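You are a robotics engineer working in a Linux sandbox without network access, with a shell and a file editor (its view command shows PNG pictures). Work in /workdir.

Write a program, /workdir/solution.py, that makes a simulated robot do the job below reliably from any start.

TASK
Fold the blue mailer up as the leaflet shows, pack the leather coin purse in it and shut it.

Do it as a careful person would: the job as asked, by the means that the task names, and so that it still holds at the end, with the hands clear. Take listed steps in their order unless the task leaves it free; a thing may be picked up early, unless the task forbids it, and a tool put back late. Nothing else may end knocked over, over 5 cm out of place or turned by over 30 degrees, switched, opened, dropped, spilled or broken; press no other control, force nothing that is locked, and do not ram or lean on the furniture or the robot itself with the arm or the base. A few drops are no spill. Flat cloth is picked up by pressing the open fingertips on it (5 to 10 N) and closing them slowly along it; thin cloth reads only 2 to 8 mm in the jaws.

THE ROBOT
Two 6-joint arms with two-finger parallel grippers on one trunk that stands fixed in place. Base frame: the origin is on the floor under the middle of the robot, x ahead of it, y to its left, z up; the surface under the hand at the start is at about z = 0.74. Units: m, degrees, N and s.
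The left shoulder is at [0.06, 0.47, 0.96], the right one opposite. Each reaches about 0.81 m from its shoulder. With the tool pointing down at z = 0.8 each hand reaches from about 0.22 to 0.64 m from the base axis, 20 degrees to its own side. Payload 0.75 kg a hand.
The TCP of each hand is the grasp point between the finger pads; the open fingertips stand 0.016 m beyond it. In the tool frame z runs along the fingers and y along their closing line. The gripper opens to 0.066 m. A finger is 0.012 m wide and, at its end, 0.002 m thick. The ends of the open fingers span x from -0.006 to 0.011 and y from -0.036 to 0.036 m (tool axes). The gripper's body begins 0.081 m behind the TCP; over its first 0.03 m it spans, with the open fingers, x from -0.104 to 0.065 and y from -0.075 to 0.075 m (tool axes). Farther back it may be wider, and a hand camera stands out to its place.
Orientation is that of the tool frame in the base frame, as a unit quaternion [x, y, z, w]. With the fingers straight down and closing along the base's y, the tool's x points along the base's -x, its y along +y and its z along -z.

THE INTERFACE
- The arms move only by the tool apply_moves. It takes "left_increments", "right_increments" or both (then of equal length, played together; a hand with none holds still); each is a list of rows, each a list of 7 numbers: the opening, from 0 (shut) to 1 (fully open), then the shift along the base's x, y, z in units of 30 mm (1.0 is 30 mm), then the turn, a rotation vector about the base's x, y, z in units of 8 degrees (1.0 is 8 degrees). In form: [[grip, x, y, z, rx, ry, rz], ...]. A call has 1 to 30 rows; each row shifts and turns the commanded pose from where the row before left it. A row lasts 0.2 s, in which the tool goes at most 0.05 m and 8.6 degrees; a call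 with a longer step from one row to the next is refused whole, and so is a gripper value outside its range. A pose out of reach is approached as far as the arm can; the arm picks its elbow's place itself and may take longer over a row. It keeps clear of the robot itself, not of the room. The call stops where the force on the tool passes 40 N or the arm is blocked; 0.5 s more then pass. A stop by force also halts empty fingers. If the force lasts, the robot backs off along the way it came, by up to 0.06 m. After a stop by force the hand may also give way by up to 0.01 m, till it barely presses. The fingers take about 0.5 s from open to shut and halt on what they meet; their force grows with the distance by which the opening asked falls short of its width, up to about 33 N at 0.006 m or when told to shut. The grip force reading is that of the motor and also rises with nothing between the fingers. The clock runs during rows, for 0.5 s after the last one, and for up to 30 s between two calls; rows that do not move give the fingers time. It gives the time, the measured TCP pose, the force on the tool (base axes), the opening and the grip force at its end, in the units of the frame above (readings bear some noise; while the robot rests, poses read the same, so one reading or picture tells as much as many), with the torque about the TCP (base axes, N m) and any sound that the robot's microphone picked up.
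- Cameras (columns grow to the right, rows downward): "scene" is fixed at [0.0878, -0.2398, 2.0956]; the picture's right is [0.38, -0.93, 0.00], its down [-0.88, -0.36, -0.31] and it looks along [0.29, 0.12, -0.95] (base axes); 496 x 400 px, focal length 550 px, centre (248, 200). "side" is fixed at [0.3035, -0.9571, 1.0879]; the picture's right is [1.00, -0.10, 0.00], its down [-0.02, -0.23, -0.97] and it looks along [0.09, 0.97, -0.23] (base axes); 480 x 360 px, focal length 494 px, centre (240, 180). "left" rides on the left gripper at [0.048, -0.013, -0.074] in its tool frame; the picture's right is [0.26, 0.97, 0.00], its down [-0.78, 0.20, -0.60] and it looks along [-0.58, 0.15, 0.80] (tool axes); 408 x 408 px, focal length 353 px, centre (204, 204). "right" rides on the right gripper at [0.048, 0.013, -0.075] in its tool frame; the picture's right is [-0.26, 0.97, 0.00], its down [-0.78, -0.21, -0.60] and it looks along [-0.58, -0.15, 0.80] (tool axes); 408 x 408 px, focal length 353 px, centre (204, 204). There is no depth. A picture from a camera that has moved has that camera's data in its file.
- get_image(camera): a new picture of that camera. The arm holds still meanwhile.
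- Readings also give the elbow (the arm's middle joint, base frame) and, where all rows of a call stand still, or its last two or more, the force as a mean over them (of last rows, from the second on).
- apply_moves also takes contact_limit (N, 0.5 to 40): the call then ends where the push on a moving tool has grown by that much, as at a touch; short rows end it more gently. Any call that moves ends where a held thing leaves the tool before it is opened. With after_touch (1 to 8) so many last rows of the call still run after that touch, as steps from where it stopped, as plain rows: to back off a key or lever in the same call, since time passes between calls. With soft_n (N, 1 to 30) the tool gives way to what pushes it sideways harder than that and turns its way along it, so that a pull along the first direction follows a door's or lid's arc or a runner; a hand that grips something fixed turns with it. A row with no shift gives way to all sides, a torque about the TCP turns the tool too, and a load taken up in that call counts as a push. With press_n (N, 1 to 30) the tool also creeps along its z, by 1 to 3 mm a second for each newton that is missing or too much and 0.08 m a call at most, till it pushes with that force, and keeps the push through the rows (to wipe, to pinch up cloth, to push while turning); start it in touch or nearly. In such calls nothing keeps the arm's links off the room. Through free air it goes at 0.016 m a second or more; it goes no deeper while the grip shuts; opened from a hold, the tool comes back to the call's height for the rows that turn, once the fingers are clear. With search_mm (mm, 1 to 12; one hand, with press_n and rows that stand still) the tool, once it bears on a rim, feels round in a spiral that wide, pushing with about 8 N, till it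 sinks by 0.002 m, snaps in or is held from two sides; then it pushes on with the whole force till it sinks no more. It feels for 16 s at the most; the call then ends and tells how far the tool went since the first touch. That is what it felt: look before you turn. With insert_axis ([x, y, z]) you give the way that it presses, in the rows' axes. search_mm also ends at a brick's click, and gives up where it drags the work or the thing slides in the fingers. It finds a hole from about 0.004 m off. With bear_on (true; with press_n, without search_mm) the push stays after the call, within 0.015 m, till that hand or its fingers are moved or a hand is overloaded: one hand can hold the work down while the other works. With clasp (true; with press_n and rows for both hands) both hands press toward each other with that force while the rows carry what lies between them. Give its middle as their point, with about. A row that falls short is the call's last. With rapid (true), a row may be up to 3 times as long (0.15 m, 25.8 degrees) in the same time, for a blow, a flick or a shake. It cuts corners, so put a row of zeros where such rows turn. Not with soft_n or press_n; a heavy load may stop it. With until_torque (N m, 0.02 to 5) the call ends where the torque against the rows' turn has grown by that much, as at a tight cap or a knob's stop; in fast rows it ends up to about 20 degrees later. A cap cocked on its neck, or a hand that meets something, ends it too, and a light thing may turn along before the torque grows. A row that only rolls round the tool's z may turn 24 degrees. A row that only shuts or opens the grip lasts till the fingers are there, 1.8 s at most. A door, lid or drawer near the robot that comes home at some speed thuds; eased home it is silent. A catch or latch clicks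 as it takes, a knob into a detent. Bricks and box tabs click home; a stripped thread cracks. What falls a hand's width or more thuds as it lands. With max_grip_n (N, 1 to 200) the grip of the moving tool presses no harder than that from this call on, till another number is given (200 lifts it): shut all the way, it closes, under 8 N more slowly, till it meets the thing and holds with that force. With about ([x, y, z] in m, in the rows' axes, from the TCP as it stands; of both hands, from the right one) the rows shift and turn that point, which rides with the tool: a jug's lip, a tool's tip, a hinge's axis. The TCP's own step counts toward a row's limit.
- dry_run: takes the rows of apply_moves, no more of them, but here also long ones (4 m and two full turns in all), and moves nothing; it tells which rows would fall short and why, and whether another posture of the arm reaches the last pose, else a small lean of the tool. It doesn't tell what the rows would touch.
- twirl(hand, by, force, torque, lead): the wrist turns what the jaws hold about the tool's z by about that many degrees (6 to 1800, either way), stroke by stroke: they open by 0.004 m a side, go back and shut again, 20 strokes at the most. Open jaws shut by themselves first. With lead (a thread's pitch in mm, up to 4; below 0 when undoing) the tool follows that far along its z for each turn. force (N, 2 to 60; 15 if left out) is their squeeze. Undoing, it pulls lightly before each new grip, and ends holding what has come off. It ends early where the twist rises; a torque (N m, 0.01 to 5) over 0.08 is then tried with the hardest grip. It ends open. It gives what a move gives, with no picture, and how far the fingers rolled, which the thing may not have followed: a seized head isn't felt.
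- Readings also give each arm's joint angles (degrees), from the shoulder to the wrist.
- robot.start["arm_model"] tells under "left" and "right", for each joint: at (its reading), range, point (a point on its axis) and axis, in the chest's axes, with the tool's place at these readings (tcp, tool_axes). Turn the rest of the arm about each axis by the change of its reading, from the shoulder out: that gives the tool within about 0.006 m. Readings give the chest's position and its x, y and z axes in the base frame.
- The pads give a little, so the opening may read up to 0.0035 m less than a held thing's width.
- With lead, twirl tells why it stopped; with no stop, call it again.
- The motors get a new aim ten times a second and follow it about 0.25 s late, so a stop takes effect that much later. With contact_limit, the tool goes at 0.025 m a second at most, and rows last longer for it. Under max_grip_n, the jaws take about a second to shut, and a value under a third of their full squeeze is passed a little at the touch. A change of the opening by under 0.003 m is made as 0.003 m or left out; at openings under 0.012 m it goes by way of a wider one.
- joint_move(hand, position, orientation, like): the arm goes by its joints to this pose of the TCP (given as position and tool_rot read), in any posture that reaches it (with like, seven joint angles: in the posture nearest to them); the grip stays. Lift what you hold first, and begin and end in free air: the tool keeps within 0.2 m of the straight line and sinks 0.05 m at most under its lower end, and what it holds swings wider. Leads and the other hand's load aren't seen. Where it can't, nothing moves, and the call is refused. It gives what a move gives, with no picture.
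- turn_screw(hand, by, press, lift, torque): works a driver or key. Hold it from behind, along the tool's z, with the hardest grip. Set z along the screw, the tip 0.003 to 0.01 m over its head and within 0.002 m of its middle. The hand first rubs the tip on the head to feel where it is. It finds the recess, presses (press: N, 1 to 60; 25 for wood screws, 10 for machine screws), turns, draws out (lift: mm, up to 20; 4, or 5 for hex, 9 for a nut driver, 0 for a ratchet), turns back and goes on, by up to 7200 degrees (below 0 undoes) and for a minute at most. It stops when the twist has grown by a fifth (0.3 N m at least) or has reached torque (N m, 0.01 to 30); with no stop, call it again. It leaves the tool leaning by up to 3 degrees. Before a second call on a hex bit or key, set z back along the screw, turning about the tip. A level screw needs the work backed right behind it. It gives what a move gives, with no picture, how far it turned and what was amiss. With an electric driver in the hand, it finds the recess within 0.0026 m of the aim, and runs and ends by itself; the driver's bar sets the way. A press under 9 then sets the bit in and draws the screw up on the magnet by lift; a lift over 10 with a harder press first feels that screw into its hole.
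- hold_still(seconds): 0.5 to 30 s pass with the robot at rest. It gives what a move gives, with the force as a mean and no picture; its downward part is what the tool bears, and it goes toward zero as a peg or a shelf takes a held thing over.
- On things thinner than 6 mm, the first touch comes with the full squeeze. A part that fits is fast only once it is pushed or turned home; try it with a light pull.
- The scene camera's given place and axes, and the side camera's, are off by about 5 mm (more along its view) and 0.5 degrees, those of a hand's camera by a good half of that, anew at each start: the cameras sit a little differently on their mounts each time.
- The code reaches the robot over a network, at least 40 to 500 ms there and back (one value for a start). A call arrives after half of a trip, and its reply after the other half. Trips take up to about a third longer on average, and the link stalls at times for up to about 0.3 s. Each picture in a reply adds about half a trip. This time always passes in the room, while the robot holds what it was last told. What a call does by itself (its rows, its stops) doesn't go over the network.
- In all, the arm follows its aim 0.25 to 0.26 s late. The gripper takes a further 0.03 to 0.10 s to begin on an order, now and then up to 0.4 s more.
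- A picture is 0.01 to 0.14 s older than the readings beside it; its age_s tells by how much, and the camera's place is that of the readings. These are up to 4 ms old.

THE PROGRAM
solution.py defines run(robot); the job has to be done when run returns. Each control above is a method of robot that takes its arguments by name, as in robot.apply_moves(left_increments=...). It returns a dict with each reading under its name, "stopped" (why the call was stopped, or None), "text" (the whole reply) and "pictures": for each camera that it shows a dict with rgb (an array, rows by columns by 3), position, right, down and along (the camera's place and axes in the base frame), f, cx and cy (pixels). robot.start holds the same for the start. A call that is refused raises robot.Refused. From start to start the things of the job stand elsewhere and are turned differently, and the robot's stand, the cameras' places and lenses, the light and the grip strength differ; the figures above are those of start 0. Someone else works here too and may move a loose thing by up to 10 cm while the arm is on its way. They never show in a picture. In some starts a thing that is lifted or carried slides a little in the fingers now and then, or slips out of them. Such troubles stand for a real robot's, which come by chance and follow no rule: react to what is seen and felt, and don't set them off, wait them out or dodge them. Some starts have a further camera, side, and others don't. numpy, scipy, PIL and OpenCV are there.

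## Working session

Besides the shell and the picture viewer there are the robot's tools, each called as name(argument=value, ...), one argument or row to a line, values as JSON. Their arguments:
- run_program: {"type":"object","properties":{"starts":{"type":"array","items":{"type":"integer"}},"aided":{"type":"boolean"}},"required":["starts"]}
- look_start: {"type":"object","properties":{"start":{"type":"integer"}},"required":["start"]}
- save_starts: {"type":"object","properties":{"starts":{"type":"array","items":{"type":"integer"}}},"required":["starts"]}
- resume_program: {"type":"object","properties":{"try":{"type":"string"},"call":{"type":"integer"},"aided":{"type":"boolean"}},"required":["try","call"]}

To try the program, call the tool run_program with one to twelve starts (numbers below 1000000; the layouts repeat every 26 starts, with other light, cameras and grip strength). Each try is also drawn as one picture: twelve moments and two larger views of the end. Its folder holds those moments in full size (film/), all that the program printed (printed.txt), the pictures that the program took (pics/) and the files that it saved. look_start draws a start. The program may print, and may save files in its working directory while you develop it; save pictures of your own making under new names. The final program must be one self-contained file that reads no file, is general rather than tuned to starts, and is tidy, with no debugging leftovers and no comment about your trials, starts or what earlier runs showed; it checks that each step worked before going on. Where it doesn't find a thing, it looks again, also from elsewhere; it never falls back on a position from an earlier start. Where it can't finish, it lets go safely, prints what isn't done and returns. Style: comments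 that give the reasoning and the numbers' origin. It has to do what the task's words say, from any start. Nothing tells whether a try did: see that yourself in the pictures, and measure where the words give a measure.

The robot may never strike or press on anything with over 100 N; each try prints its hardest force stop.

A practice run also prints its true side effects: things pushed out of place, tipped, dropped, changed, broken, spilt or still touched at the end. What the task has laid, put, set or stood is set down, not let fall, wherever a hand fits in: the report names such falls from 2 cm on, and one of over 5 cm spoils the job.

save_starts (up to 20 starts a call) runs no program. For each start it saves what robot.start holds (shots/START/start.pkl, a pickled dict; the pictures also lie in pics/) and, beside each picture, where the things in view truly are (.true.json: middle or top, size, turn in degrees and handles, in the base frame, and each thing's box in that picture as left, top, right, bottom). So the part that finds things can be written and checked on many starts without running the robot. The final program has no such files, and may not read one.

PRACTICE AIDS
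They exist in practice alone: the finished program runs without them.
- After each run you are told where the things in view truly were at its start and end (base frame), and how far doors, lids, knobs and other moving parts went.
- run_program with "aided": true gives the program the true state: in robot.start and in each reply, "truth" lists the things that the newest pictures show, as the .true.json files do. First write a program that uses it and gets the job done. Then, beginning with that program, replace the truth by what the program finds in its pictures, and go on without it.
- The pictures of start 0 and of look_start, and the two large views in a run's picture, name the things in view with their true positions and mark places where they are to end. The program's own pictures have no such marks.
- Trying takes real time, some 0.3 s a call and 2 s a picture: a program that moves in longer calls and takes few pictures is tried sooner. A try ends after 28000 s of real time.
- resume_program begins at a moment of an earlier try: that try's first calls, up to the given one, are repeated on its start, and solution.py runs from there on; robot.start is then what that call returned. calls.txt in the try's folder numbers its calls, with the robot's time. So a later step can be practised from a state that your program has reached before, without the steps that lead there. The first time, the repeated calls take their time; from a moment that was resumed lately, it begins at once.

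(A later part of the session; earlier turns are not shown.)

```bash
cd /workdir && cat go.sh && wc -l src/* && cat src/e_steps.py
```

```text
cat src/a_arm.py src/b_model.py src/c_vision.py src/d_moves.py src/e_steps.py src/dev.py src/dev2.py > solution.py
for a in "$@"; do echo "$a" >> solution.py; done
python3 -m py_compile solution.py
  263 src/a_arm.py
  125 src/b_model.py
  375 src/c_vision.py
  220 src/d_moves.py
   77 src/dev.py
   62 src/dev2.py
  618 src/e_steps.py
 1740 total


# ---------------------------------------------------------------- the job
PARK = np.array([500.0, -340.0])     # where the purse waits: beyond the blank, well within the right arm's reach


def rest_angle(most):
    """Card springs back: held at an angle for some seconds, a crease keeps about 0.62 of what is over 13 degrees."""
    return 0.62 * (most - 13)


class Job(Bench):
    # -------- holding and moving the mailer
    def held_by(self, hand):
        """Taking hold shifts the mailer by a few mm; if it is much more, the hand has missed."""
        self.holder = hand
        self.note("hold", hand)
        if self.look() > 14:
            raise Failed("the mailer moved as it was taken hold of")

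    def hold(self, hand, u, v, lean, roll=0, force=24):
        """Pin the card to the table with the shut fingertips. Near the robot's plate the hand leans away from it."""
        for towards in (0, -10, -20, -30):
            R = self.tilt(hand, lean, towards, roll)
            if hand_cloud(self.at(hand, u, v, 1), R, 0)[:, 0].min() > PLATE[0]:
                break
        self.go(**{hand: (self.at(hand, u, v, 20), R, 0)})
        self.rig.move(step=4, **{hand: [(self.at(hand, u, v, 1),)]})
        self.arm[hand].push = -force * UP
        self.rig.move(**{hand: [self.arm[hand].goal()]})
        self.held_by(hand)

    def pinch(self, hand, p, R, gap, depth):
        """Slide the open fingers over a flap, along their own length, and shut them."""
        self.go(**{hand: (p - depth * R[:, 2], R, gap)})
        self.rig.move(wait=1, **{hand: [(p, R, gap)]})
        self.rig.move(wait=4, **{hand: [(p, R, 0)]})
        if not 0.6 < self.arm[hand].width < 4:
            raise Failed(f"the {hand} fingers did not shut on the card")

    def unpinch(self, hand, gap=36, depth=55):
        p, R = self.arm[hand].goal()
        self.rig.move(wait=3, **{hand: [(p, R, 0, np.zeros(3)), (p, R, gap)]})
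        self.rig.move(**{hand: [(p - depth * R[:, 2],)]})
        if hand == self.holder:
            self.holder = None

    def hold_front(self, hand, force=12):
        """Hold the box by its front wall and press it to the table."""
        p, R = self.at(hand, 31, -51.2, 29), self.tilt(hand, 46)
        self.pinch(hand, p, R, 36, 55)
        self.rig.move(**{hand: [(p, R, 0, -force * UP)]})
        self.held_by(hand)

    def hold_back(self, hand):
        """Hold the box by the foot of its lid, and draw the back wall upright, which takes 3 N."""
        s, slope = SIDE[hand], self.m.fold["back"] + self.m.fold["lid"]
        def foot(back):
            folds = {"back": back, "lid": slope - back}
            frame = self.m.frame("lid", folds)[0]
            return self.m.at(s * 56, 113, 0, "lid", folds), axes(frame @ (-s * sind(42), -cosd(42), 0), s * frame[:, 0])
        self.pinch(hand, *foot(self.m.fold["back"]), 36, 85)
        forward = -self.m.frame()[0][:, 1]
        self.rig.move(step=2, **{hand: [(*foot(self.m.fold["back"] + 2), 0, forward - 12 * UP), (*foot(89), 0, 2.5 * forward - 12 * UP)]})
        self.m.fold.update(back=89, lid=slope - 89)
        self.loose |= {"back", "lid"}
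        self.held_by(hand)

    def bring(self, x, y):
        """Square the mailer up to the robot at a place where both arms can work on it."""
        for attempt in range(4):
            if np.hypot(self.m.x - x, self.m.y - y) < 20 and abs(self.m.yaw + 90) < 6:
                return
            start = np.array([self.m.x, self.m.y, self.m.yaw])
            way = [Mailer(*pose) for pose in np.linspace(start, (x, y, -90), 6)]
            if all(self.m.fold[h + " outer"] < 12 for h in HANDS):
                self.slide(way)
            else:
                self.tow(way)
            self.m.x, self.m.y, self.m.yaw = x, y, -90
            self.look()
        raise Failed("the mailer would not be moved")

    def slide(self, way):
        """Drag the blank with a fingertip of each hand on it, as far apart as both can reach."""
        spots = [(155, -15), (150, 30), (110, 10), (60, 0)] + ([(100, 160), (50, 130)] if self.m.fold["back"] < 3 else [])
        paths = {}
        for hand, arm in self.arm.items():
            for (u, v), lean in product(spots, ((8, 0), (22, 0), (36, 0), (36, 20))):
                path = [(m.at(SIDE[hand] * u, v, 0), leaning(m.yaw, hand, *lean, 90)) for m in way]
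                if all(arm.reaches(p, R, 15) and clearance(self.leaflet, p + 30 * UP, R, 0) > 20 for p, R in path):
                    paths[hand] = path
                    break
            else:
                raise Failed(f"the {hand} hand does not reach the blank")
        self.go(**{h: (path[0][0] + 60 * UP, path[0][1], 0) for h, path in paths.items()})
        self.rig.move(**{h: [(path[0][0] + 11 * UP,)] for h, path in paths.items()})
        self.rig.move(step=3, **{h: path[:1] for h, path in paths.items()})
        for hand, path in paths.items():
            self.arm[hand].push = -11 * UP + 4.5 * unit(path[-1][0] - path[0][0])
        self.rig.move(step=10, **paths)
        for hand, arm in self.arm.items():
            self.note("slid", hand)
            arm.push = np.zeros(3)
        self.rig.move(**{h: [arm.goal(), (arm.goal()[0] + 60 * UP,)] for h, arm in self.arm.items()})

    def tow(self, way):
        hand = "left" if self.m.y > 0 else "right"
        self.hold_front(hand, 0)
        self.rig.move(step=10, **{hand: [(m.at(SIDE[hand] * 31, -51.2, 28), leaning(m.yaw, hand, 46)) for m in way[1:]]})
        self.unpinch(hand)

    # -------- the purse
    def draw_purse(self):
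        """Draw a purse that lies too far for an upright hand nearer, with a fingertip on its top."""
        arm, top = self.arm["right"], np.array([*self.purse[:2], TABLE + 22])
        back = unit((arm.points[0] - top) * (1, 1, 0))
        def leant(lean):
            return axes(-sind(lean) * back - cosd(lean) * UP, back)
        lean = next((a for a in range(15, 61, 5) if arm.reaches(top + 40 * UP, leant(a), 10)), None)
        if lean is None:
            raise Failed("the purse is out of reach")
        self.go(right=(top + 40 * UP, leant(lean), 0))
        self.rig.move(step=5, right=[(top,), (top, None, 0, -6 * UP)])
        self.rig.move(step=8, right=[(top + 75 * back, leant(lean - 12), 0, 3 * back - 6 * UP)])
        self.note("drawn", "right")
        self.rise("right", (0, 0, 0), (0, 0, 40))

    def take_purse(self):
        """Grip the purse across its width. Returns the fingertips' pose."""
        rig, arm = self.rig, self.arm["right"]
        self.find_purse()
        for attempt in range(6):
            x, y, yaw = self.purse
            p, yaw = np.array([x, y, TABLE + 10]), yaw % 180 - 180
            R = axes(-UP, (cosd(yaw), sind(yaw), 0))
            if not arm.reaches(p + 50 * UP, R):
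                self.draw_purse()
                self.find_purse()
                continue
            self.go(right=(p + 50 * UP, R, OPEN))
            # A last look from right above: the purse may have been moved meanwhile.
            seen = self.spot_purse("right", p, 30)
            if seen is None or np.linalg.norm(seen[:2] - p[:2]) > 15 or abs(sind(seen[2] - yaw)) > 0.15:
                self.find_purse()
                continue
            p += R[:, 1] * ((seen[:2] - p[:2]) @ R[:2, 1])
            rig.move(step=10, right=[(p + 35 * UP,), (p,)])
            rig.move(wait=5, right=[(p, R, 41)])
            self.note("purse", "right")
            if self.has_purse():
                return p, R
            rig.move(wait=2, right=[(p, R, OPEN)])
            rig.move(right=[(p + 60 * UP,)])
            self.find_purse()
        raise Failed("the purse could not be gripped")

    def has_purse(self):
        """It is 50 mm wide; empty jaws would close to the 41 mm that they are told."""
        return 43 < self.arm["right"].width < 56

    def carry(self, stops, step=20):
        self.rig.move(step=step, carrying=True, right=stops)
        if not self.has_purse():
            raise Failed("the purse slipped")

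    def park_purse(self):
        p, R = self.take_purse()
        down, R = np.array([*PARK, p[2]]), axes(-UP, (0, -1, 0))
        self.carry([(p + 7 * UP,), (down + 7 * UP, R), (down,)])
        self.rig.move(wait=2, right=[(down, R, OPEN)])
        self.rig.move(right=[(down + 60 * UP,)])
        self.purse = np.array([*PARK, -90])

    def pack(self):
        rig = self.rig
        p, _ = self.take_purse()
        R = turn(np.radians(3) * self.m.frame()[0][:, 0]) @ self.tilt("right", 0)
        def stop(u, v, z, gap=41):
            return self.at("right", u, v, z), R, gap
        # The purse travels low and is lifted only beside the box, to 14 mm over its walls.
        self.carry([(p + 8 * UP,), stop(185, -15, 18)])
        self.carry([stop(165, -15, 73), stop(0, -15, 73)])
        self.note("over", "right")
        self.carry([stop(0, -8, 60), stop(0, 2, 35), stop(0, 2, 13)], 8)
        self.note("in", "right")
        rig.move(wait=3, right=[stop(0, 2, 13, 55)])
        rig.move(step=8, right=[stop(0, 2, 35, 55), stop(0, -12, 70, 55), stop(60, -20, 100, 55)])
        self.note("out", "right")
        self.purse = np.array([self.m.x, self.m.y, self.m.yaw])

    def packed(self):
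        """The floor is 158 by 98 mm and the purse 104 by 50: with its middle this near, it lies on the floor."""
        for camera in ("scene", "right"):
            seen = self.spot_purse(camera, (self.m.x, self.m.y), 90)
            if seen is not None:
                u, v = (seen[:2] - (self.m.x, self.m.y)) @ self.m.frame()[0][:2, :2]
                return abs(u) < 28 and abs(v) < 22 and abs(sind(seen[2] - self.m.yaw)) < 0.45
        return False

    # -------- front and back walls
    def scoop(self, inward, lean_to, lean, roll, gap):
        """A hand whose outer pad faces inward, tipped up by roll, and where that pad's lowest corner is."""
        along = np.cross(inward, UP)
        R = turn(np.radians(roll) * along)
        along = along * np.sign(along @ self.m.frame()[0] @ (*lean_to, 0))
        R = R @ axes(-sind(lean) * along - cosd(lean) * UP, along)
        return R, 5 * R[:, 0] + (-gap / 2 if gap else 2) * R[:, 1] * np.sign(R[:, 1] @ inward)

    def peel(self, hand, hinge, panel, edge, inward, lean_to, lean, top, bends, release=True):
        """Raise a flap that lies low, by friction: a pad is pressed against its edge with 5 N and takes it up.
        Once the flap is steep it rests against the pad by itself, and the push eases off."""
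        rig, arm, m = self.rig, self.arm[hand], self.m
        rest, flat_inward = m.fold[hinge], unit((*inward, 0))
        inward = m.frame()[0] @ flat_inward
        R, corner = self.scoop(inward, lean_to, lean, 5, OPEN)
        height = m.at(*edge, -1, panel)[2] - TABLE
        outside = m.at(*edge, -1, panel) - 5 * inward - corner
        self.loose |= {hinge, panel, *bends}
        self.go(**{hand: (outside + 25 * UP, R, OPEN)})
        rig.move(step=8, **{hand: [(outside + 8 * UP,)]})
        # The table tells how low the fingertip really is.
        rig.move(step=3, **{hand: [(outside - min(height + 3, 12) * UP,)]})
        sink = (arm.pose()[0] - outside)[2] * UP
        def stop(angle, load, off=0.0):
            folds = {hinge: angle, **{name: m.fold[name] + np.clip(angle - rest, 0, most) for name, most in bends.items()}}
            radial = m.frame(panel, folds)[0] @ flat_inward
            return m.at(*edge, -1, panel, folds) + 1.6 * radial - off * inward + sink - corner, R, OPEN, load * radial
        def load(angle):
            return np.interp(angle, (24, 44), (5, 0))
        # The pad clings to the table, and slides up to the edge only as the push down fades.
        rig.move(**{hand: [(stop(rest, 0)[0], R, OPEN, 6 * inward - (height < 6) * down * UP) for down in (8, 8, 6, 4, 2, 0, 0, -1, -1)]})
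        self.note("engaged", hand)
        angles = rest + np.r_[0.5, 1, 2, 3:24:1.5, 24:90:3]
        rig.move(step=8, wait=10 * (top > 40), **{hand: [stop(a, load(a)) for a in (*angles[angles < top], top)]})
        self.note("peeled", hand)
        if release:
            rig.move(**{hand: [stop(0.8 * top, load(top)), stop(0.6 * top, load(top)), stop(0.45 * top, 0, 8)]})
            self.rise(hand, (0, 0, 25))
            m.fold[hinge] = rest_angle(top) - 3

    def fold(self, hand, hinge, panel, edge, lean_to, lean, top, overlap, gap=OPEN, dwell=0, bends={}, load=0, late_roll=0):
        """Fold a flap whose edge is already off the table, with a pad that reaches under that edge."""
        rig, m = self.rig, self.m
        rest = m.fold[hinge]
        inward = -m.frame()[0] @ (*PANELS[hinge][2], 0)
        overlap = min(overlap, m.at(*edge, -1, panel)[2] - TABLE - 1)
        def stop(angle, off=0.0):
            folds = {hinge: angle, **{name: m.fold[name] + np.clip(angle - rest, 0, most) for name, most in bends.items()}}
            frame = m.frame(panel, folds)[0]
            slope = sum(folds.values())
            roll = np.interp(slope, (50, 80), (20, late_roll))
            R, corner = self.scoop(inward, lean_to, lean, roll, gap)
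            down = max(slope, 90 - roll + (0 if gap else np.degrees(np.arctan(0.47 / cosd(lean)))))
            tip = m.at(*edge, -1, panel, folds) + overlap * (cosd(down) * inward - sind(down) * UP)
            push = 0 if off else load * np.clip((angle - rest) / 12, 0, 1)
            return tip + (0.7 - off) * inward - corner, R, gap, push * unit(frame[:, 2] + 0.5 * cosd(min(slope, 90)) * inward)
        first, R = stop(rest, 7)[:2]
        self.loose |= {hinge, panel, *bends}
        self.go(**{hand: (first - (overlap + 20) * R[:, 2], R, gap)})
        rig.move(step=5, **{hand: [(first,), stop(rest)]})
        self.note("under", hand)
        rig.move(step=12, **{hand: [stop(a) for a in np.arange(rest + 3, top, 4)] + [stop(top)]})
        self.note("folded", hand)
        if dwell:
            rig.robot.hold_still(seconds=dwell)
            self.note("folded", hand)
        back = max(rest, rest_angle(top))
        rig.move(**{hand: [stop(a, 1) for a in np.linspace(top - 5, back, 5)] + [stop(back, 5)]})
        p, R = self.arm[hand].goal()
        rig.move(**{hand: [(p - (overlap + 25) * R[:, 2],)]})
        m.fold[hinge] = back

    def lift_lid(self):
        """Get the far end of the blank off the table, by the left wing."""
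        self.hold("right", -40, -6, 42)
        # The first lift only leaves room under the edge for a safer hold in the second.
        for top in (24, 62)[int(self.m.at(-88, 188.9, -1, "left wing")[2] > TABLE + 7):]:
            self.peel("left", "back", "left wing", (-88, 188.9), (0.315, -0.949), (-1, 0), 30, top, {"lid": 13})
< truncated lines 292-359 >
...ve(**{hand: [stop(a) for a in (135, 120, 105, 90, 87)] + [stop(85, 12)]})
        p, R = self.arm[hand].goal()
        rig.move(**{hand: [(p - 30 * R[:, 2],)]})
        m.fold[panel] = 90

    def ears(self, hand):
        self.hold_front(OTHER[hand])
        for wall in ("front", "back"):
            if self.m.fold[f"{hand} {wall} ear"] < 76:
                self.ear(hand, wall)
                self.look()
        self.unpinch(OTHER[hand])

    def finger(self, hand, which, u, z, lean, gap):
        """The pose that has the outer (1) or inner (-1) fingertip at (u, z), with the jaws across the side wall."""
        half = which * gap / 2
        return self.at(hand, u - half * cosd(lean), -18, z + half * sind(lean)), self.tilt(hand, lean, 0, -78), gap, np.zeros(3)

    def raise_side(self, hand):
        """Peel a side flap off the table and push it upright against the ears."""
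        rig, s, tip = self.rig, SIDE[hand], partial(self.finger, hand, 1, lean=20, gap=50)
        outer, top, inner = (f"{hand} {name}" for name in ("outer", "top", "inner"))
        self.hold_front(OTHER[hand])
        self.loose |= {outer, top, inner}
        if self.m.at(s * 185.5, -18, -1, inner)[2] < TABLE + 25:
            for angle, release in ((22, True), (16, False)):
                self.peel(hand, outer, inner, (s * 185.5, -18), (-s, 0), (0, 1), 0, angle, {top: 22, inner: 22}, release)
        else:
            self.go(**{hand: tip(200, 40)})
            rig.move(step=8, **{hand: [tip(195, 8), tip(174, 14), tip(162, 31)]})
        rig.move(step=8, wait=10, **{hand: [tip(145, 46), tip(122, 58), tip(95, 63), tip(72, 62)]})
        self.note("up", hand)
        rig.move(**{hand: [tip(120, 70), tip(160, 115)]})
        self.m.fold.update({outer: rest_angle(90), top: rest_angle(35)})
        self.unpinch(OTHER[hand])

    def roll_side(self, hand):
        """The inner finger rolls the inner wall over the ears while the outer one backs the wall up."""
        rig, tip = self.rig, partial(self.finger, hand, -1)
        def straddle(u, z, outer_z):
            return tip(u, z, np.degrees(np.arctan2(z - outer_z, 87 - u)), np.hypot(z - outer_z, 87 - u))
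        self.loose |= {f"{hand} {name}" for name in ("outer", "top", "inner")}
        self.go(**{hand: tip(152, 100, 18, 56)})
        rig.move(step=10, **{hand: [tip(152, 64, 18, 56), tip(100, 66, 24, 50), straddle(48, 61, 39)]})
        self.note("over", hand)
        for part in (((47, 50, 35),), ((49, 40, 30), (54, 30, 25)), ((61, 24, 23),)):
            rig.move(step=5, **{hand: [straddle(*p) for p in part]})
            self.note("down", hand)

    def on_side(self, hand, u, z, gap, down=0):
        return self.at(hand, u, -14, z), self.tilt(hand, 0, 0, -90), gap, -down * UP

    def draw_tab(self, hand):
        """Pinch the rolled wall low down, which brings the tab over its slot, then let a light grip
        slide down the wall to draw the tab in."""
        rig, stop = self.rig, partial(self.on_side, hand)
        rig.move(step=5, **{hand: [stop(77, 15, 21)]})
        self.note("low", hand)
        rig.move(wait=3, **{hand: [stop(83, 15, 0)]})
        rig.move(wait=2, grip=7, **{hand: [stop(83, 15, 0)]})
        rig.move(step=3, wait=2, **{hand: [stop(83, 6, 0, 14)]})
        self.note("slid", hand)
        rig.move(wait=2, grip=200, **{hand: [stop(83, 8, 0), stop(83, 8, 22)]})
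        rig.move(**{hand: [stop(83, 70, 22)]})
        self.m.fold.update({f"{hand} {name}": 90 for name in ("outer", "top", "inner")})

    def press_side(self, hand, force):
        stop = partial(self.on_side, hand)
        self.go(**{hand: stop(83, 66, 3)})
        self.rig.move(step=3, wait=3, **{hand: [stop(83, 50, 3), stop(83, 49, 3, force)]})
        self.note("pressed", hand)
        self.rig.move(**{hand: [stop(83, 75, 3)]})

    def side_wall(self, hand):
        """Roll a side wall and press its top till the tab has clicked home. Till one side is locked the back
        wall leans outward and lifts its ears into the way, so the other hand holds it upright."""
        other, outer, clicks = OTHER[hand], hand + " outer", self.rig.clicks
        (self.hold_front if self.m.firm else self.hold_back)(other)
        try:
            if self.m.fold[outer] < 82:
                self.roll_side(hand)
                self.draw_tab(hand)
                if self.rig.clicks == clicks:
                    self.look()
            for force in (18, 26):
                if self.m.fold[outer] >= 82:
                    self.press_side(hand, force)
                if self.rig.clicks > clicks:
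                    break
        finally:
            self.clicked[hand] |= self.rig.clicks > clicks
        self.unpinch(other, depth=55 if self.m.firm else 85)
        self.loose |= {outer} if self.m.firm else {outer, "back", "lid"}
        self.look()
        if self.clicked[hand] and self.m.fold[outer] >= 82:
            self.m.firm = self.m.firm | {hinge for hinge in self.m.fold if hinge.startswith(hand) and "wing" not in hinge}
            if other + " outer" in self.m.firm:
                self.m.firm |= {"front", "back"}
            self.m.fold.update(dict.fromkeys(self.m.firm, 90.0))

    # -------- the lid
    def bend_by_tuck(self, gap, bent, rest):
        """Take the tuck flap by its end, hold the lid and the flap at the angles bent, and let go at rest."""
        self.hold_front("left")
        def stop(lid, tuck):
            folds = {"lid": lid, "tuck": tuck}
            frame = self.m.frame("tuck", folds)[0]
            return self.m.at(54, 222, 0, "tuck", folds), axes(frame @ (-cosd(15), -sind(15), 0), frame[:, 1])
        start = self.m.fold["lid"], self.m.fold["tuck"]
        self.pinch("right", *stop(*start), gap, 50)
        self.rig.move(step=10, right=[stop(*angles) for angles in np.linspace(start, bent, 19)[1:]])
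        self.rig.robot.hold_still(seconds=15)
        self.note("bent", "right")
        self.rig.move(step=10, right=[stop(*angles) for angles in np.linspace(bent, rest, 9)])
        self.unpinch("right", 20)
        self.m.fold["lid"], self.m.fold["tuck"] = rest
        self.unpinch("left")

    def crease_tuck(self):
        try:
            self.bend_by_tuck(36, (0, 130), (0, 70))
        finally:
            self.loose |= {"lid", "tuck"}

    def open_lid(self):
        tuck = self.m.fold["tuck"]
        try:
            self.bend_by_tuck(22, (-62, tuck), (-30, tuck))
        finally:
            self.loose |= {"lid"}

    def wing(self, hand):
        """As with an ear, one finger sweeps the wing round, and the jaws then squeeze it towards the lid."""
        self.hold_front(OTHER[hand])
        m, rig, s, panel = self.m, self.rig, SIDE[hand], hand + " wing"
        def stop(angle, off=0.0, gap=None):
            radius = np.interp(angle, (70, 115, 160), (30, 27, 42))
            v, lean = (np.interp(angle, (70, 150), ends) for ends in ((142, 156), (62, 72)))
            # The lid is soft: it gives way by up to 15 degrees while the wing is pushed.
            folds = {panel: angle, "lid": m.fold["lid"] + np.interp(angle, (0, 15, 60, 95, 120), (0, 15, 14, 5, 2))}
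            frame = m.frame("lid", folds)[0]
            pad = m.at(s * (77.1 + radius), v, -1, panel, folds) + 3 * s * sind(min(angle, 90)) * frame[:, 0] + off * frame[:, 2]
            gap = gap or (44 if angle < 88 else max(12, 2.2 + radius * sind(angle) + np.interp(angle, (112, 135), (8, 0))))
            return pad - gap / 2 * frame[:, 2], axes(frame @ (-s * sind(lean), -cosd(lean), 0), s * frame[:, 0]), gap
        rest = m.fold[panel]
        first, R, gap = stop(rest, -18 - 0.8 * np.interp(rest, (0, 15, 60), (0, 15, 0)))
        self.loose |= {panel, "lid"}
        self.go(**{hand: (first - 25 * R[:, 2], R, gap)})
        rig.move(step=8, **{hand: [(first,)] + [stop(a) for a in np.arange(rest, 46, 10)]})
        self.note("half", hand)
        rig.move(step=8, **{hand: [stop(a) for a in np.arange(55, 86, 10)]})
        self.note("swept", hand)
        rig.move(step=8, wait=1, **{hand: [stop(a) for a in (90, 90, 105, 120, 135, 150, 160)]})
        self.note("squeezed", hand)
        rig.robot.hold_still(seconds=12)
        # A pad that draws back over the wing would drag it open like a pawl, so it first lifts clear.
        rig.move(step=5, wait=2, **{hand: [stop(160, off, off + 16 + off / 4) for off in (10, 20, 30, 40)]})
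        self.note("lifted", hand)
        p, R = self.arm[hand].goal()
        rig.move(**{hand: [(p - 75 * R[:, 2],)]})
        m.fold[panel] = 93
        self.unpinch(OTHER[hand])

    def hold_rim(self, force=16):
        R = self.tilt("left", 29)
        self.go(left=(self.at("left", 88, -28, 68), R, 0))
        self.rig.move(step=4, left=[(self.at("left", 88, -28, 49),)])
        self.rig.move(left=[(self.at("left", 88, -28, 49), R, 0, -force * UP)])
        self.held_by("left")

    def shut(self):
        """Push the lid over, bend the tuck flap in between the fingers, lead it behind the front wall, press."""
        for hand in HANDS:
            if self.m.fold["lid"] < 25 and self.m.fold[hand + " wing"] < 82:
                self.wing(hand)
                self.look()
        self.hold_rim()
        self.loose |= {"lid", "tuck"}
        m, rig = self.m, self.rig
        B = m.frame()[0]
        def jaws(rear, roll, gap, push):
            tip = turn(np.radians(roll) * B[:, 0])
            return rear + tip @ (4 * UP - gap / 2 * B[:, 1]), tip @ self.tilt("right", 58), gap, B @ push
        def on_lid(lid, gap, off=0.0, down=0.0):
            """The rear fingertip lies on the lid, 22 mm behind the tuck's crease."""
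            slope = max(lid, 0)
            return jaws(m.at(25, 198.4, -1 - off, "lid", {"lid": lid}) + 22 * B @ (0, sind(slope), -cosd(slope)), 0, gap, (0, 0, -down))
        def on_corner(lid, tuck, reach=21):
            """The front fingertip lies on the tuck flap, the rear one on the lid. The flap takes 5 N."""
            folds, roll = {"lid": lid, "tuck": tuck}, np.interp(tuck, (65, 112), (0, 15))
            front, across, normal = m.at(25, 198.4 + reach, -1, "tuck", folds), B @ (0, cosd(roll), sind(roll)), m.frame("lid", folds)[0][:, 2]
            gap = (m.at(25, 198.4, -1, "lid", folds) - front) @ normal / (across @ normal)
            return jaws(front + gap * across, roll, gap, (0, roll / 4, -roll / 8))
        rest = min(m.fold["lid"], 55)
        first = on_lid(rest, 62, 8 + max(0, m.fold["lid"] - 55))
        self.go(right=(first[0] - 45 * first[1][:, 2], *first[1:3]))
        rig.move(right=[first])
        rig.move(step=8, right=[on_lid(a, 62) for a in np.arange(rest, max(rest + 1, 52), 4)])
        self.note("pushed", "right")
        # A wing that stands out comes down on the side wall with the lid at 31 degrees, 25 mm short of here.
        if np.linalg.norm(self.arm["right"].pose()[0] - self.arm["right"].goal()[0]) > 12:
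            self.loose |= {"left wing", "right wing"}
            raise Failed("a wing catches on the side wall")
        rig.move(step=8, wait=2, right=[on_corner(55, a) for a in (65, 65, 80, 95, 108, 118)])
        self.note("cornered", "right")
        rig.move(step=4, right=[on_corner(a, 118) for a in (59, 62, 65, 68)])
        self.note("entering", "right")
        rig.move(step=4, right=[on_corner(*stop) for stop in ((71, 115, 20), (74, 112, 18), (77, 108, 15), (80, 104, 12))])
        self.note("entered", "right")
        rig.move(step=5, right=[on_lid(81, 36), on_lid(82, 45), on_lid(85, 50), on_lid(90, 50)])
        self.note("down", "right")
        rig.move(wait=5, right=[on_lid(90, 50, 0, 12)])
        self.note("pressed", "right")
        rig.move(step=5, wait=2, right=[on_lid(90, 50, 30)])
        self.note("off", "right")
        self.m.fold.update(lid=90, tuck=90)
        self.rise("left", (10, 0, 25))

    # -------- the order of the work
    def steps(self):
        """(what it achieves, whether that is so, how to do it, where the mailer has to lie for it)."""
        def folded(least, *hinges):
            return lambda: all(self.m.fold[hinge] >= least for hinge in hinges)
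        def raised(hand):
            return lambda: self.m.at(SIDE[hand] * 185.5, 0, 0, hand + " inner")[2] > TABLE + 62
        def locked(hand):
            return lambda: hand + " outer" in self.m.firm
        near, middle, front, far = self.places
        return [
            ("the purse out of the way", lambda: self.find_purse()[1] < -300, self.park_purse, None),
            ("the lid off the table", lambda: self.m.fold["back"] + self.m.fold["lid"] > 20, self.lift_lid, near),
            ("the back wall up", folded(72, "back"), self.back_wall, middle),
            ("the front wall creased", folded(9, "front"), self.crease_front, front),
            ("the front wall half up", folded(28, "front"), self.lift_front, front),
            ("the front wall up", folded(72, "front"), self.front_wall, front),
            *[(f"the {h} ears in", folded(76, h + " front ear", h + " back ear"), partial(self.ears, h), far) for h in HANDS],
            *[(f"the {h} wall up", raised(h), partial(self.raise_side, h), far) for h in HANDS],
            *[(f"the {h} wall rolled and locked", locked(h), partial(self.side_wall, h), far) for h in HANDS],
            ("the tuck flap folded", folded(58, "tuck"), self.crease_tuck, far),
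            *[(f"the {h} wing folded", folded(85, h + " wing"), partial(self.wing, h), far) for h in HANDS[::-1]],
            ("the lid wide open", lambda: self.m.fold["back"] + self.m.fold["lid"] < 68, self.open_lid, far),
            ("the purse packed", self.packed, self.pack, far),
            ("the lid shut", folded(85, "lid"), self.shut, far),
        ]

    def prepare(self):
        self.survey()
        # The table is known to reach as near as the blank lay. The flat blank has to be near for the left
        # hand to get behind its wing, short of the leaflet; the box farther off, clear of the robot's plate.
        edge = self.m.cloud()[:, 0].min()
        def leaflet(y, width):
            return self.leaflet[np.abs(self.leaflet[:, 1] - y) < width, 0].min(initial=np.inf)
        x = max(min(320, leaflet(40, 75) - 253), edge + 35)
        y = 40 + max(0, x - 330)
        self.places = (x, y), (max(x, 285), y), (max(410, edge + 85), 0), (max(min(400, leaflet(0, 240) - 145), edge + 85), 0)
        self.clicked = dict.fromkeys(HANDS, False)

    def achieve(self, name, done, action, place):
        for attempt in range(4):
            if done():
                return
            try:
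                if place:
                    self.bring(*place)
                action()
            except (Failed, self.rig.robot.Refused) as mishap:
                print(f"While getting {name}: {mishap}")
                self.note("MISHAP %s" % mishap)
                self.back_off()
            self.look()
        if not done():
            raise Failed(f"four attempts did not get {name}")
```

```bash
cd /workdir && sed -n 288,364p src/e_steps.py
```

```text
        """Pin the front wall and tip the rest of the box up by the lid: the wall's edge then stays off the table."""
        rig = self.rig
        self.hold("right", 18, -76, 42, -90)
        self.loose |= {"front", "back", "lid"}
        frame = self.m.frame("lid")[0]
        p, R = self.m.at(-66, 158, 0, "lid"), axes(frame @ (sind(65), -cosd(65), 0), frame[:, 0])
        self.pinch("left", p, R, 40, 70)
        self.note("pinched", "left")
        lid = self.m.fold["lid"]
        if lid > 4:
            rig.move(wait=8, left=[self.on_lid({"lid": -0.7 * lid - 14})])
            self.note("straight", "left")
            self.m.fold["lid"] = 0
            rig.move(left=[self.on_lid()])
        pivot, axis = self.m.at(0, -51.2, 0), self.m.frame()[0][:, 0]
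        def stop(angle):
            tip = turn(np.radians(angle) * axis)
            return pivot + tip @ (p - pivot), tip @ R
        rig.move(step=10, wait=10, left=[stop(a) for a in np.linspace(4, 40, 10)])
        self.note("tipped", "left")
        rig.move(step=10, left=[stop(a) for a in np.linspace(35, 18, 4)])
        self.rise("right", (0, 0, 25), (60, 0, 20))
        rig.move(step=10, left=[stop(a) for a in np.linspace(15, 0, 4)])
        self.unpinch("left", 40, 70)
        self.m.fold["front"] = rest_angle(40)

    def lift_front(self):
        self.hold("right", 20, -11, 42, -90)
        self.fold("left", "front", "front", (-38, -98.6), (-1, 0), 15, 76, 9, gap=40, dwell=3, load=4, late_roll=12)
        self.rise("right", (0, 0, 20))

    def front_wall(self):
        self.hold("right", 115, 5, 44)
        self.fold("left", "front", "front", (-30, -98.6), (-1, 0), 15, 140, 9, gap=0, dwell=20, load=4, late_roll=15)
        self.rise("right", (0, 0, 20))

    # -------- ears and side walls
    def ear(self, hand, wall, top=150):
        """One finger sweeps the ear round, low down, so that the wall hardly leans. From square on the
        other finger backs the wall up and the jaws squeeze the ear towards it."""
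        m, rig, s, panel = self.m, self.rig, SIDE[hand], f"{hand} {wall} ear"
        behind = 1 if wall == "back" else -1
        B = m.frame()[0]
        def stop(angle, off=0.0):
            radius, z, lean = (np.interp(angle, (70, 150), ends) for ends in ((27, 20), (10, 24), (50, 62)))
            folds = {panel: angle, wall: np.interp(angle, (60, 95), (m.fold[wall], min(90, m.fold[wall] + 5)))}
            pad = m.at(s * (84.2 + radius), behind * (50.2 + z), -1 - off, panel, folds) + 3 * s * sind(min(angle, 90)) * B[:, 0]
            gap = 44 if angle < 88 else max(12, 2.2 + radius * sind(angle) + np.interp(angle, (112, 135), (8, 0)))
            return pad + behind * gap / 2 * B[:, 1], self.tilt(hand, lean), gap
        rest = m.fold[panel]
        first, R, gap = stop(rest, 18 * cosd(min(rest, 60)))
        self.loose |= {panel, wall}
        self.go(**{hand: (first - 25 * R[:, 2], R, gap)})
        rig.move(step=8, **{hand: [(first,)] + [stop(a) for a in np.arange(rest, 86, 10)]})
        self.note("swept", hand)
        rig.move(step=8, wait=1, **{hand: [stop(a) for a in (90, 90, 105, 120, 135, top)]})
        self.note("squeezed", hand)
        rig.robot.hold_still(seconds=10)
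        self.note("squeezed", hand)
        rig.move(**{hand: [stop(a) for a in (135, 120, 105, 90, 87)] + [stop(85, 12)]})
        p, R = self.arm[hand].goal()
        rig.move(**{hand: [(p - 30 * R[:, 2],)]})
        m.fold[panel] = 90

    def ears(self, hand):
        self.hold_front(OTHER[hand])
        for wall in ("front", "back"):
            if self.m.fold[f"{hand} {wall} ear"] < 76:
                self.ear(hand, wall)
                self.look()
        self.unpinch(OTHER[hand])

    def finger(self, hand, which, u, z, lean, gap):
        """The pose that has the outer (1) or inner (-1) fingertip at (u, z), with the jaws across the side wall."""
        half = which * gap / 2
        return self.at(hand, u - half * cosd(lean), -18, z + half * sind(lean)), self.tilt(hand, lean, 0, -78), gap, np.zeros(3)
```

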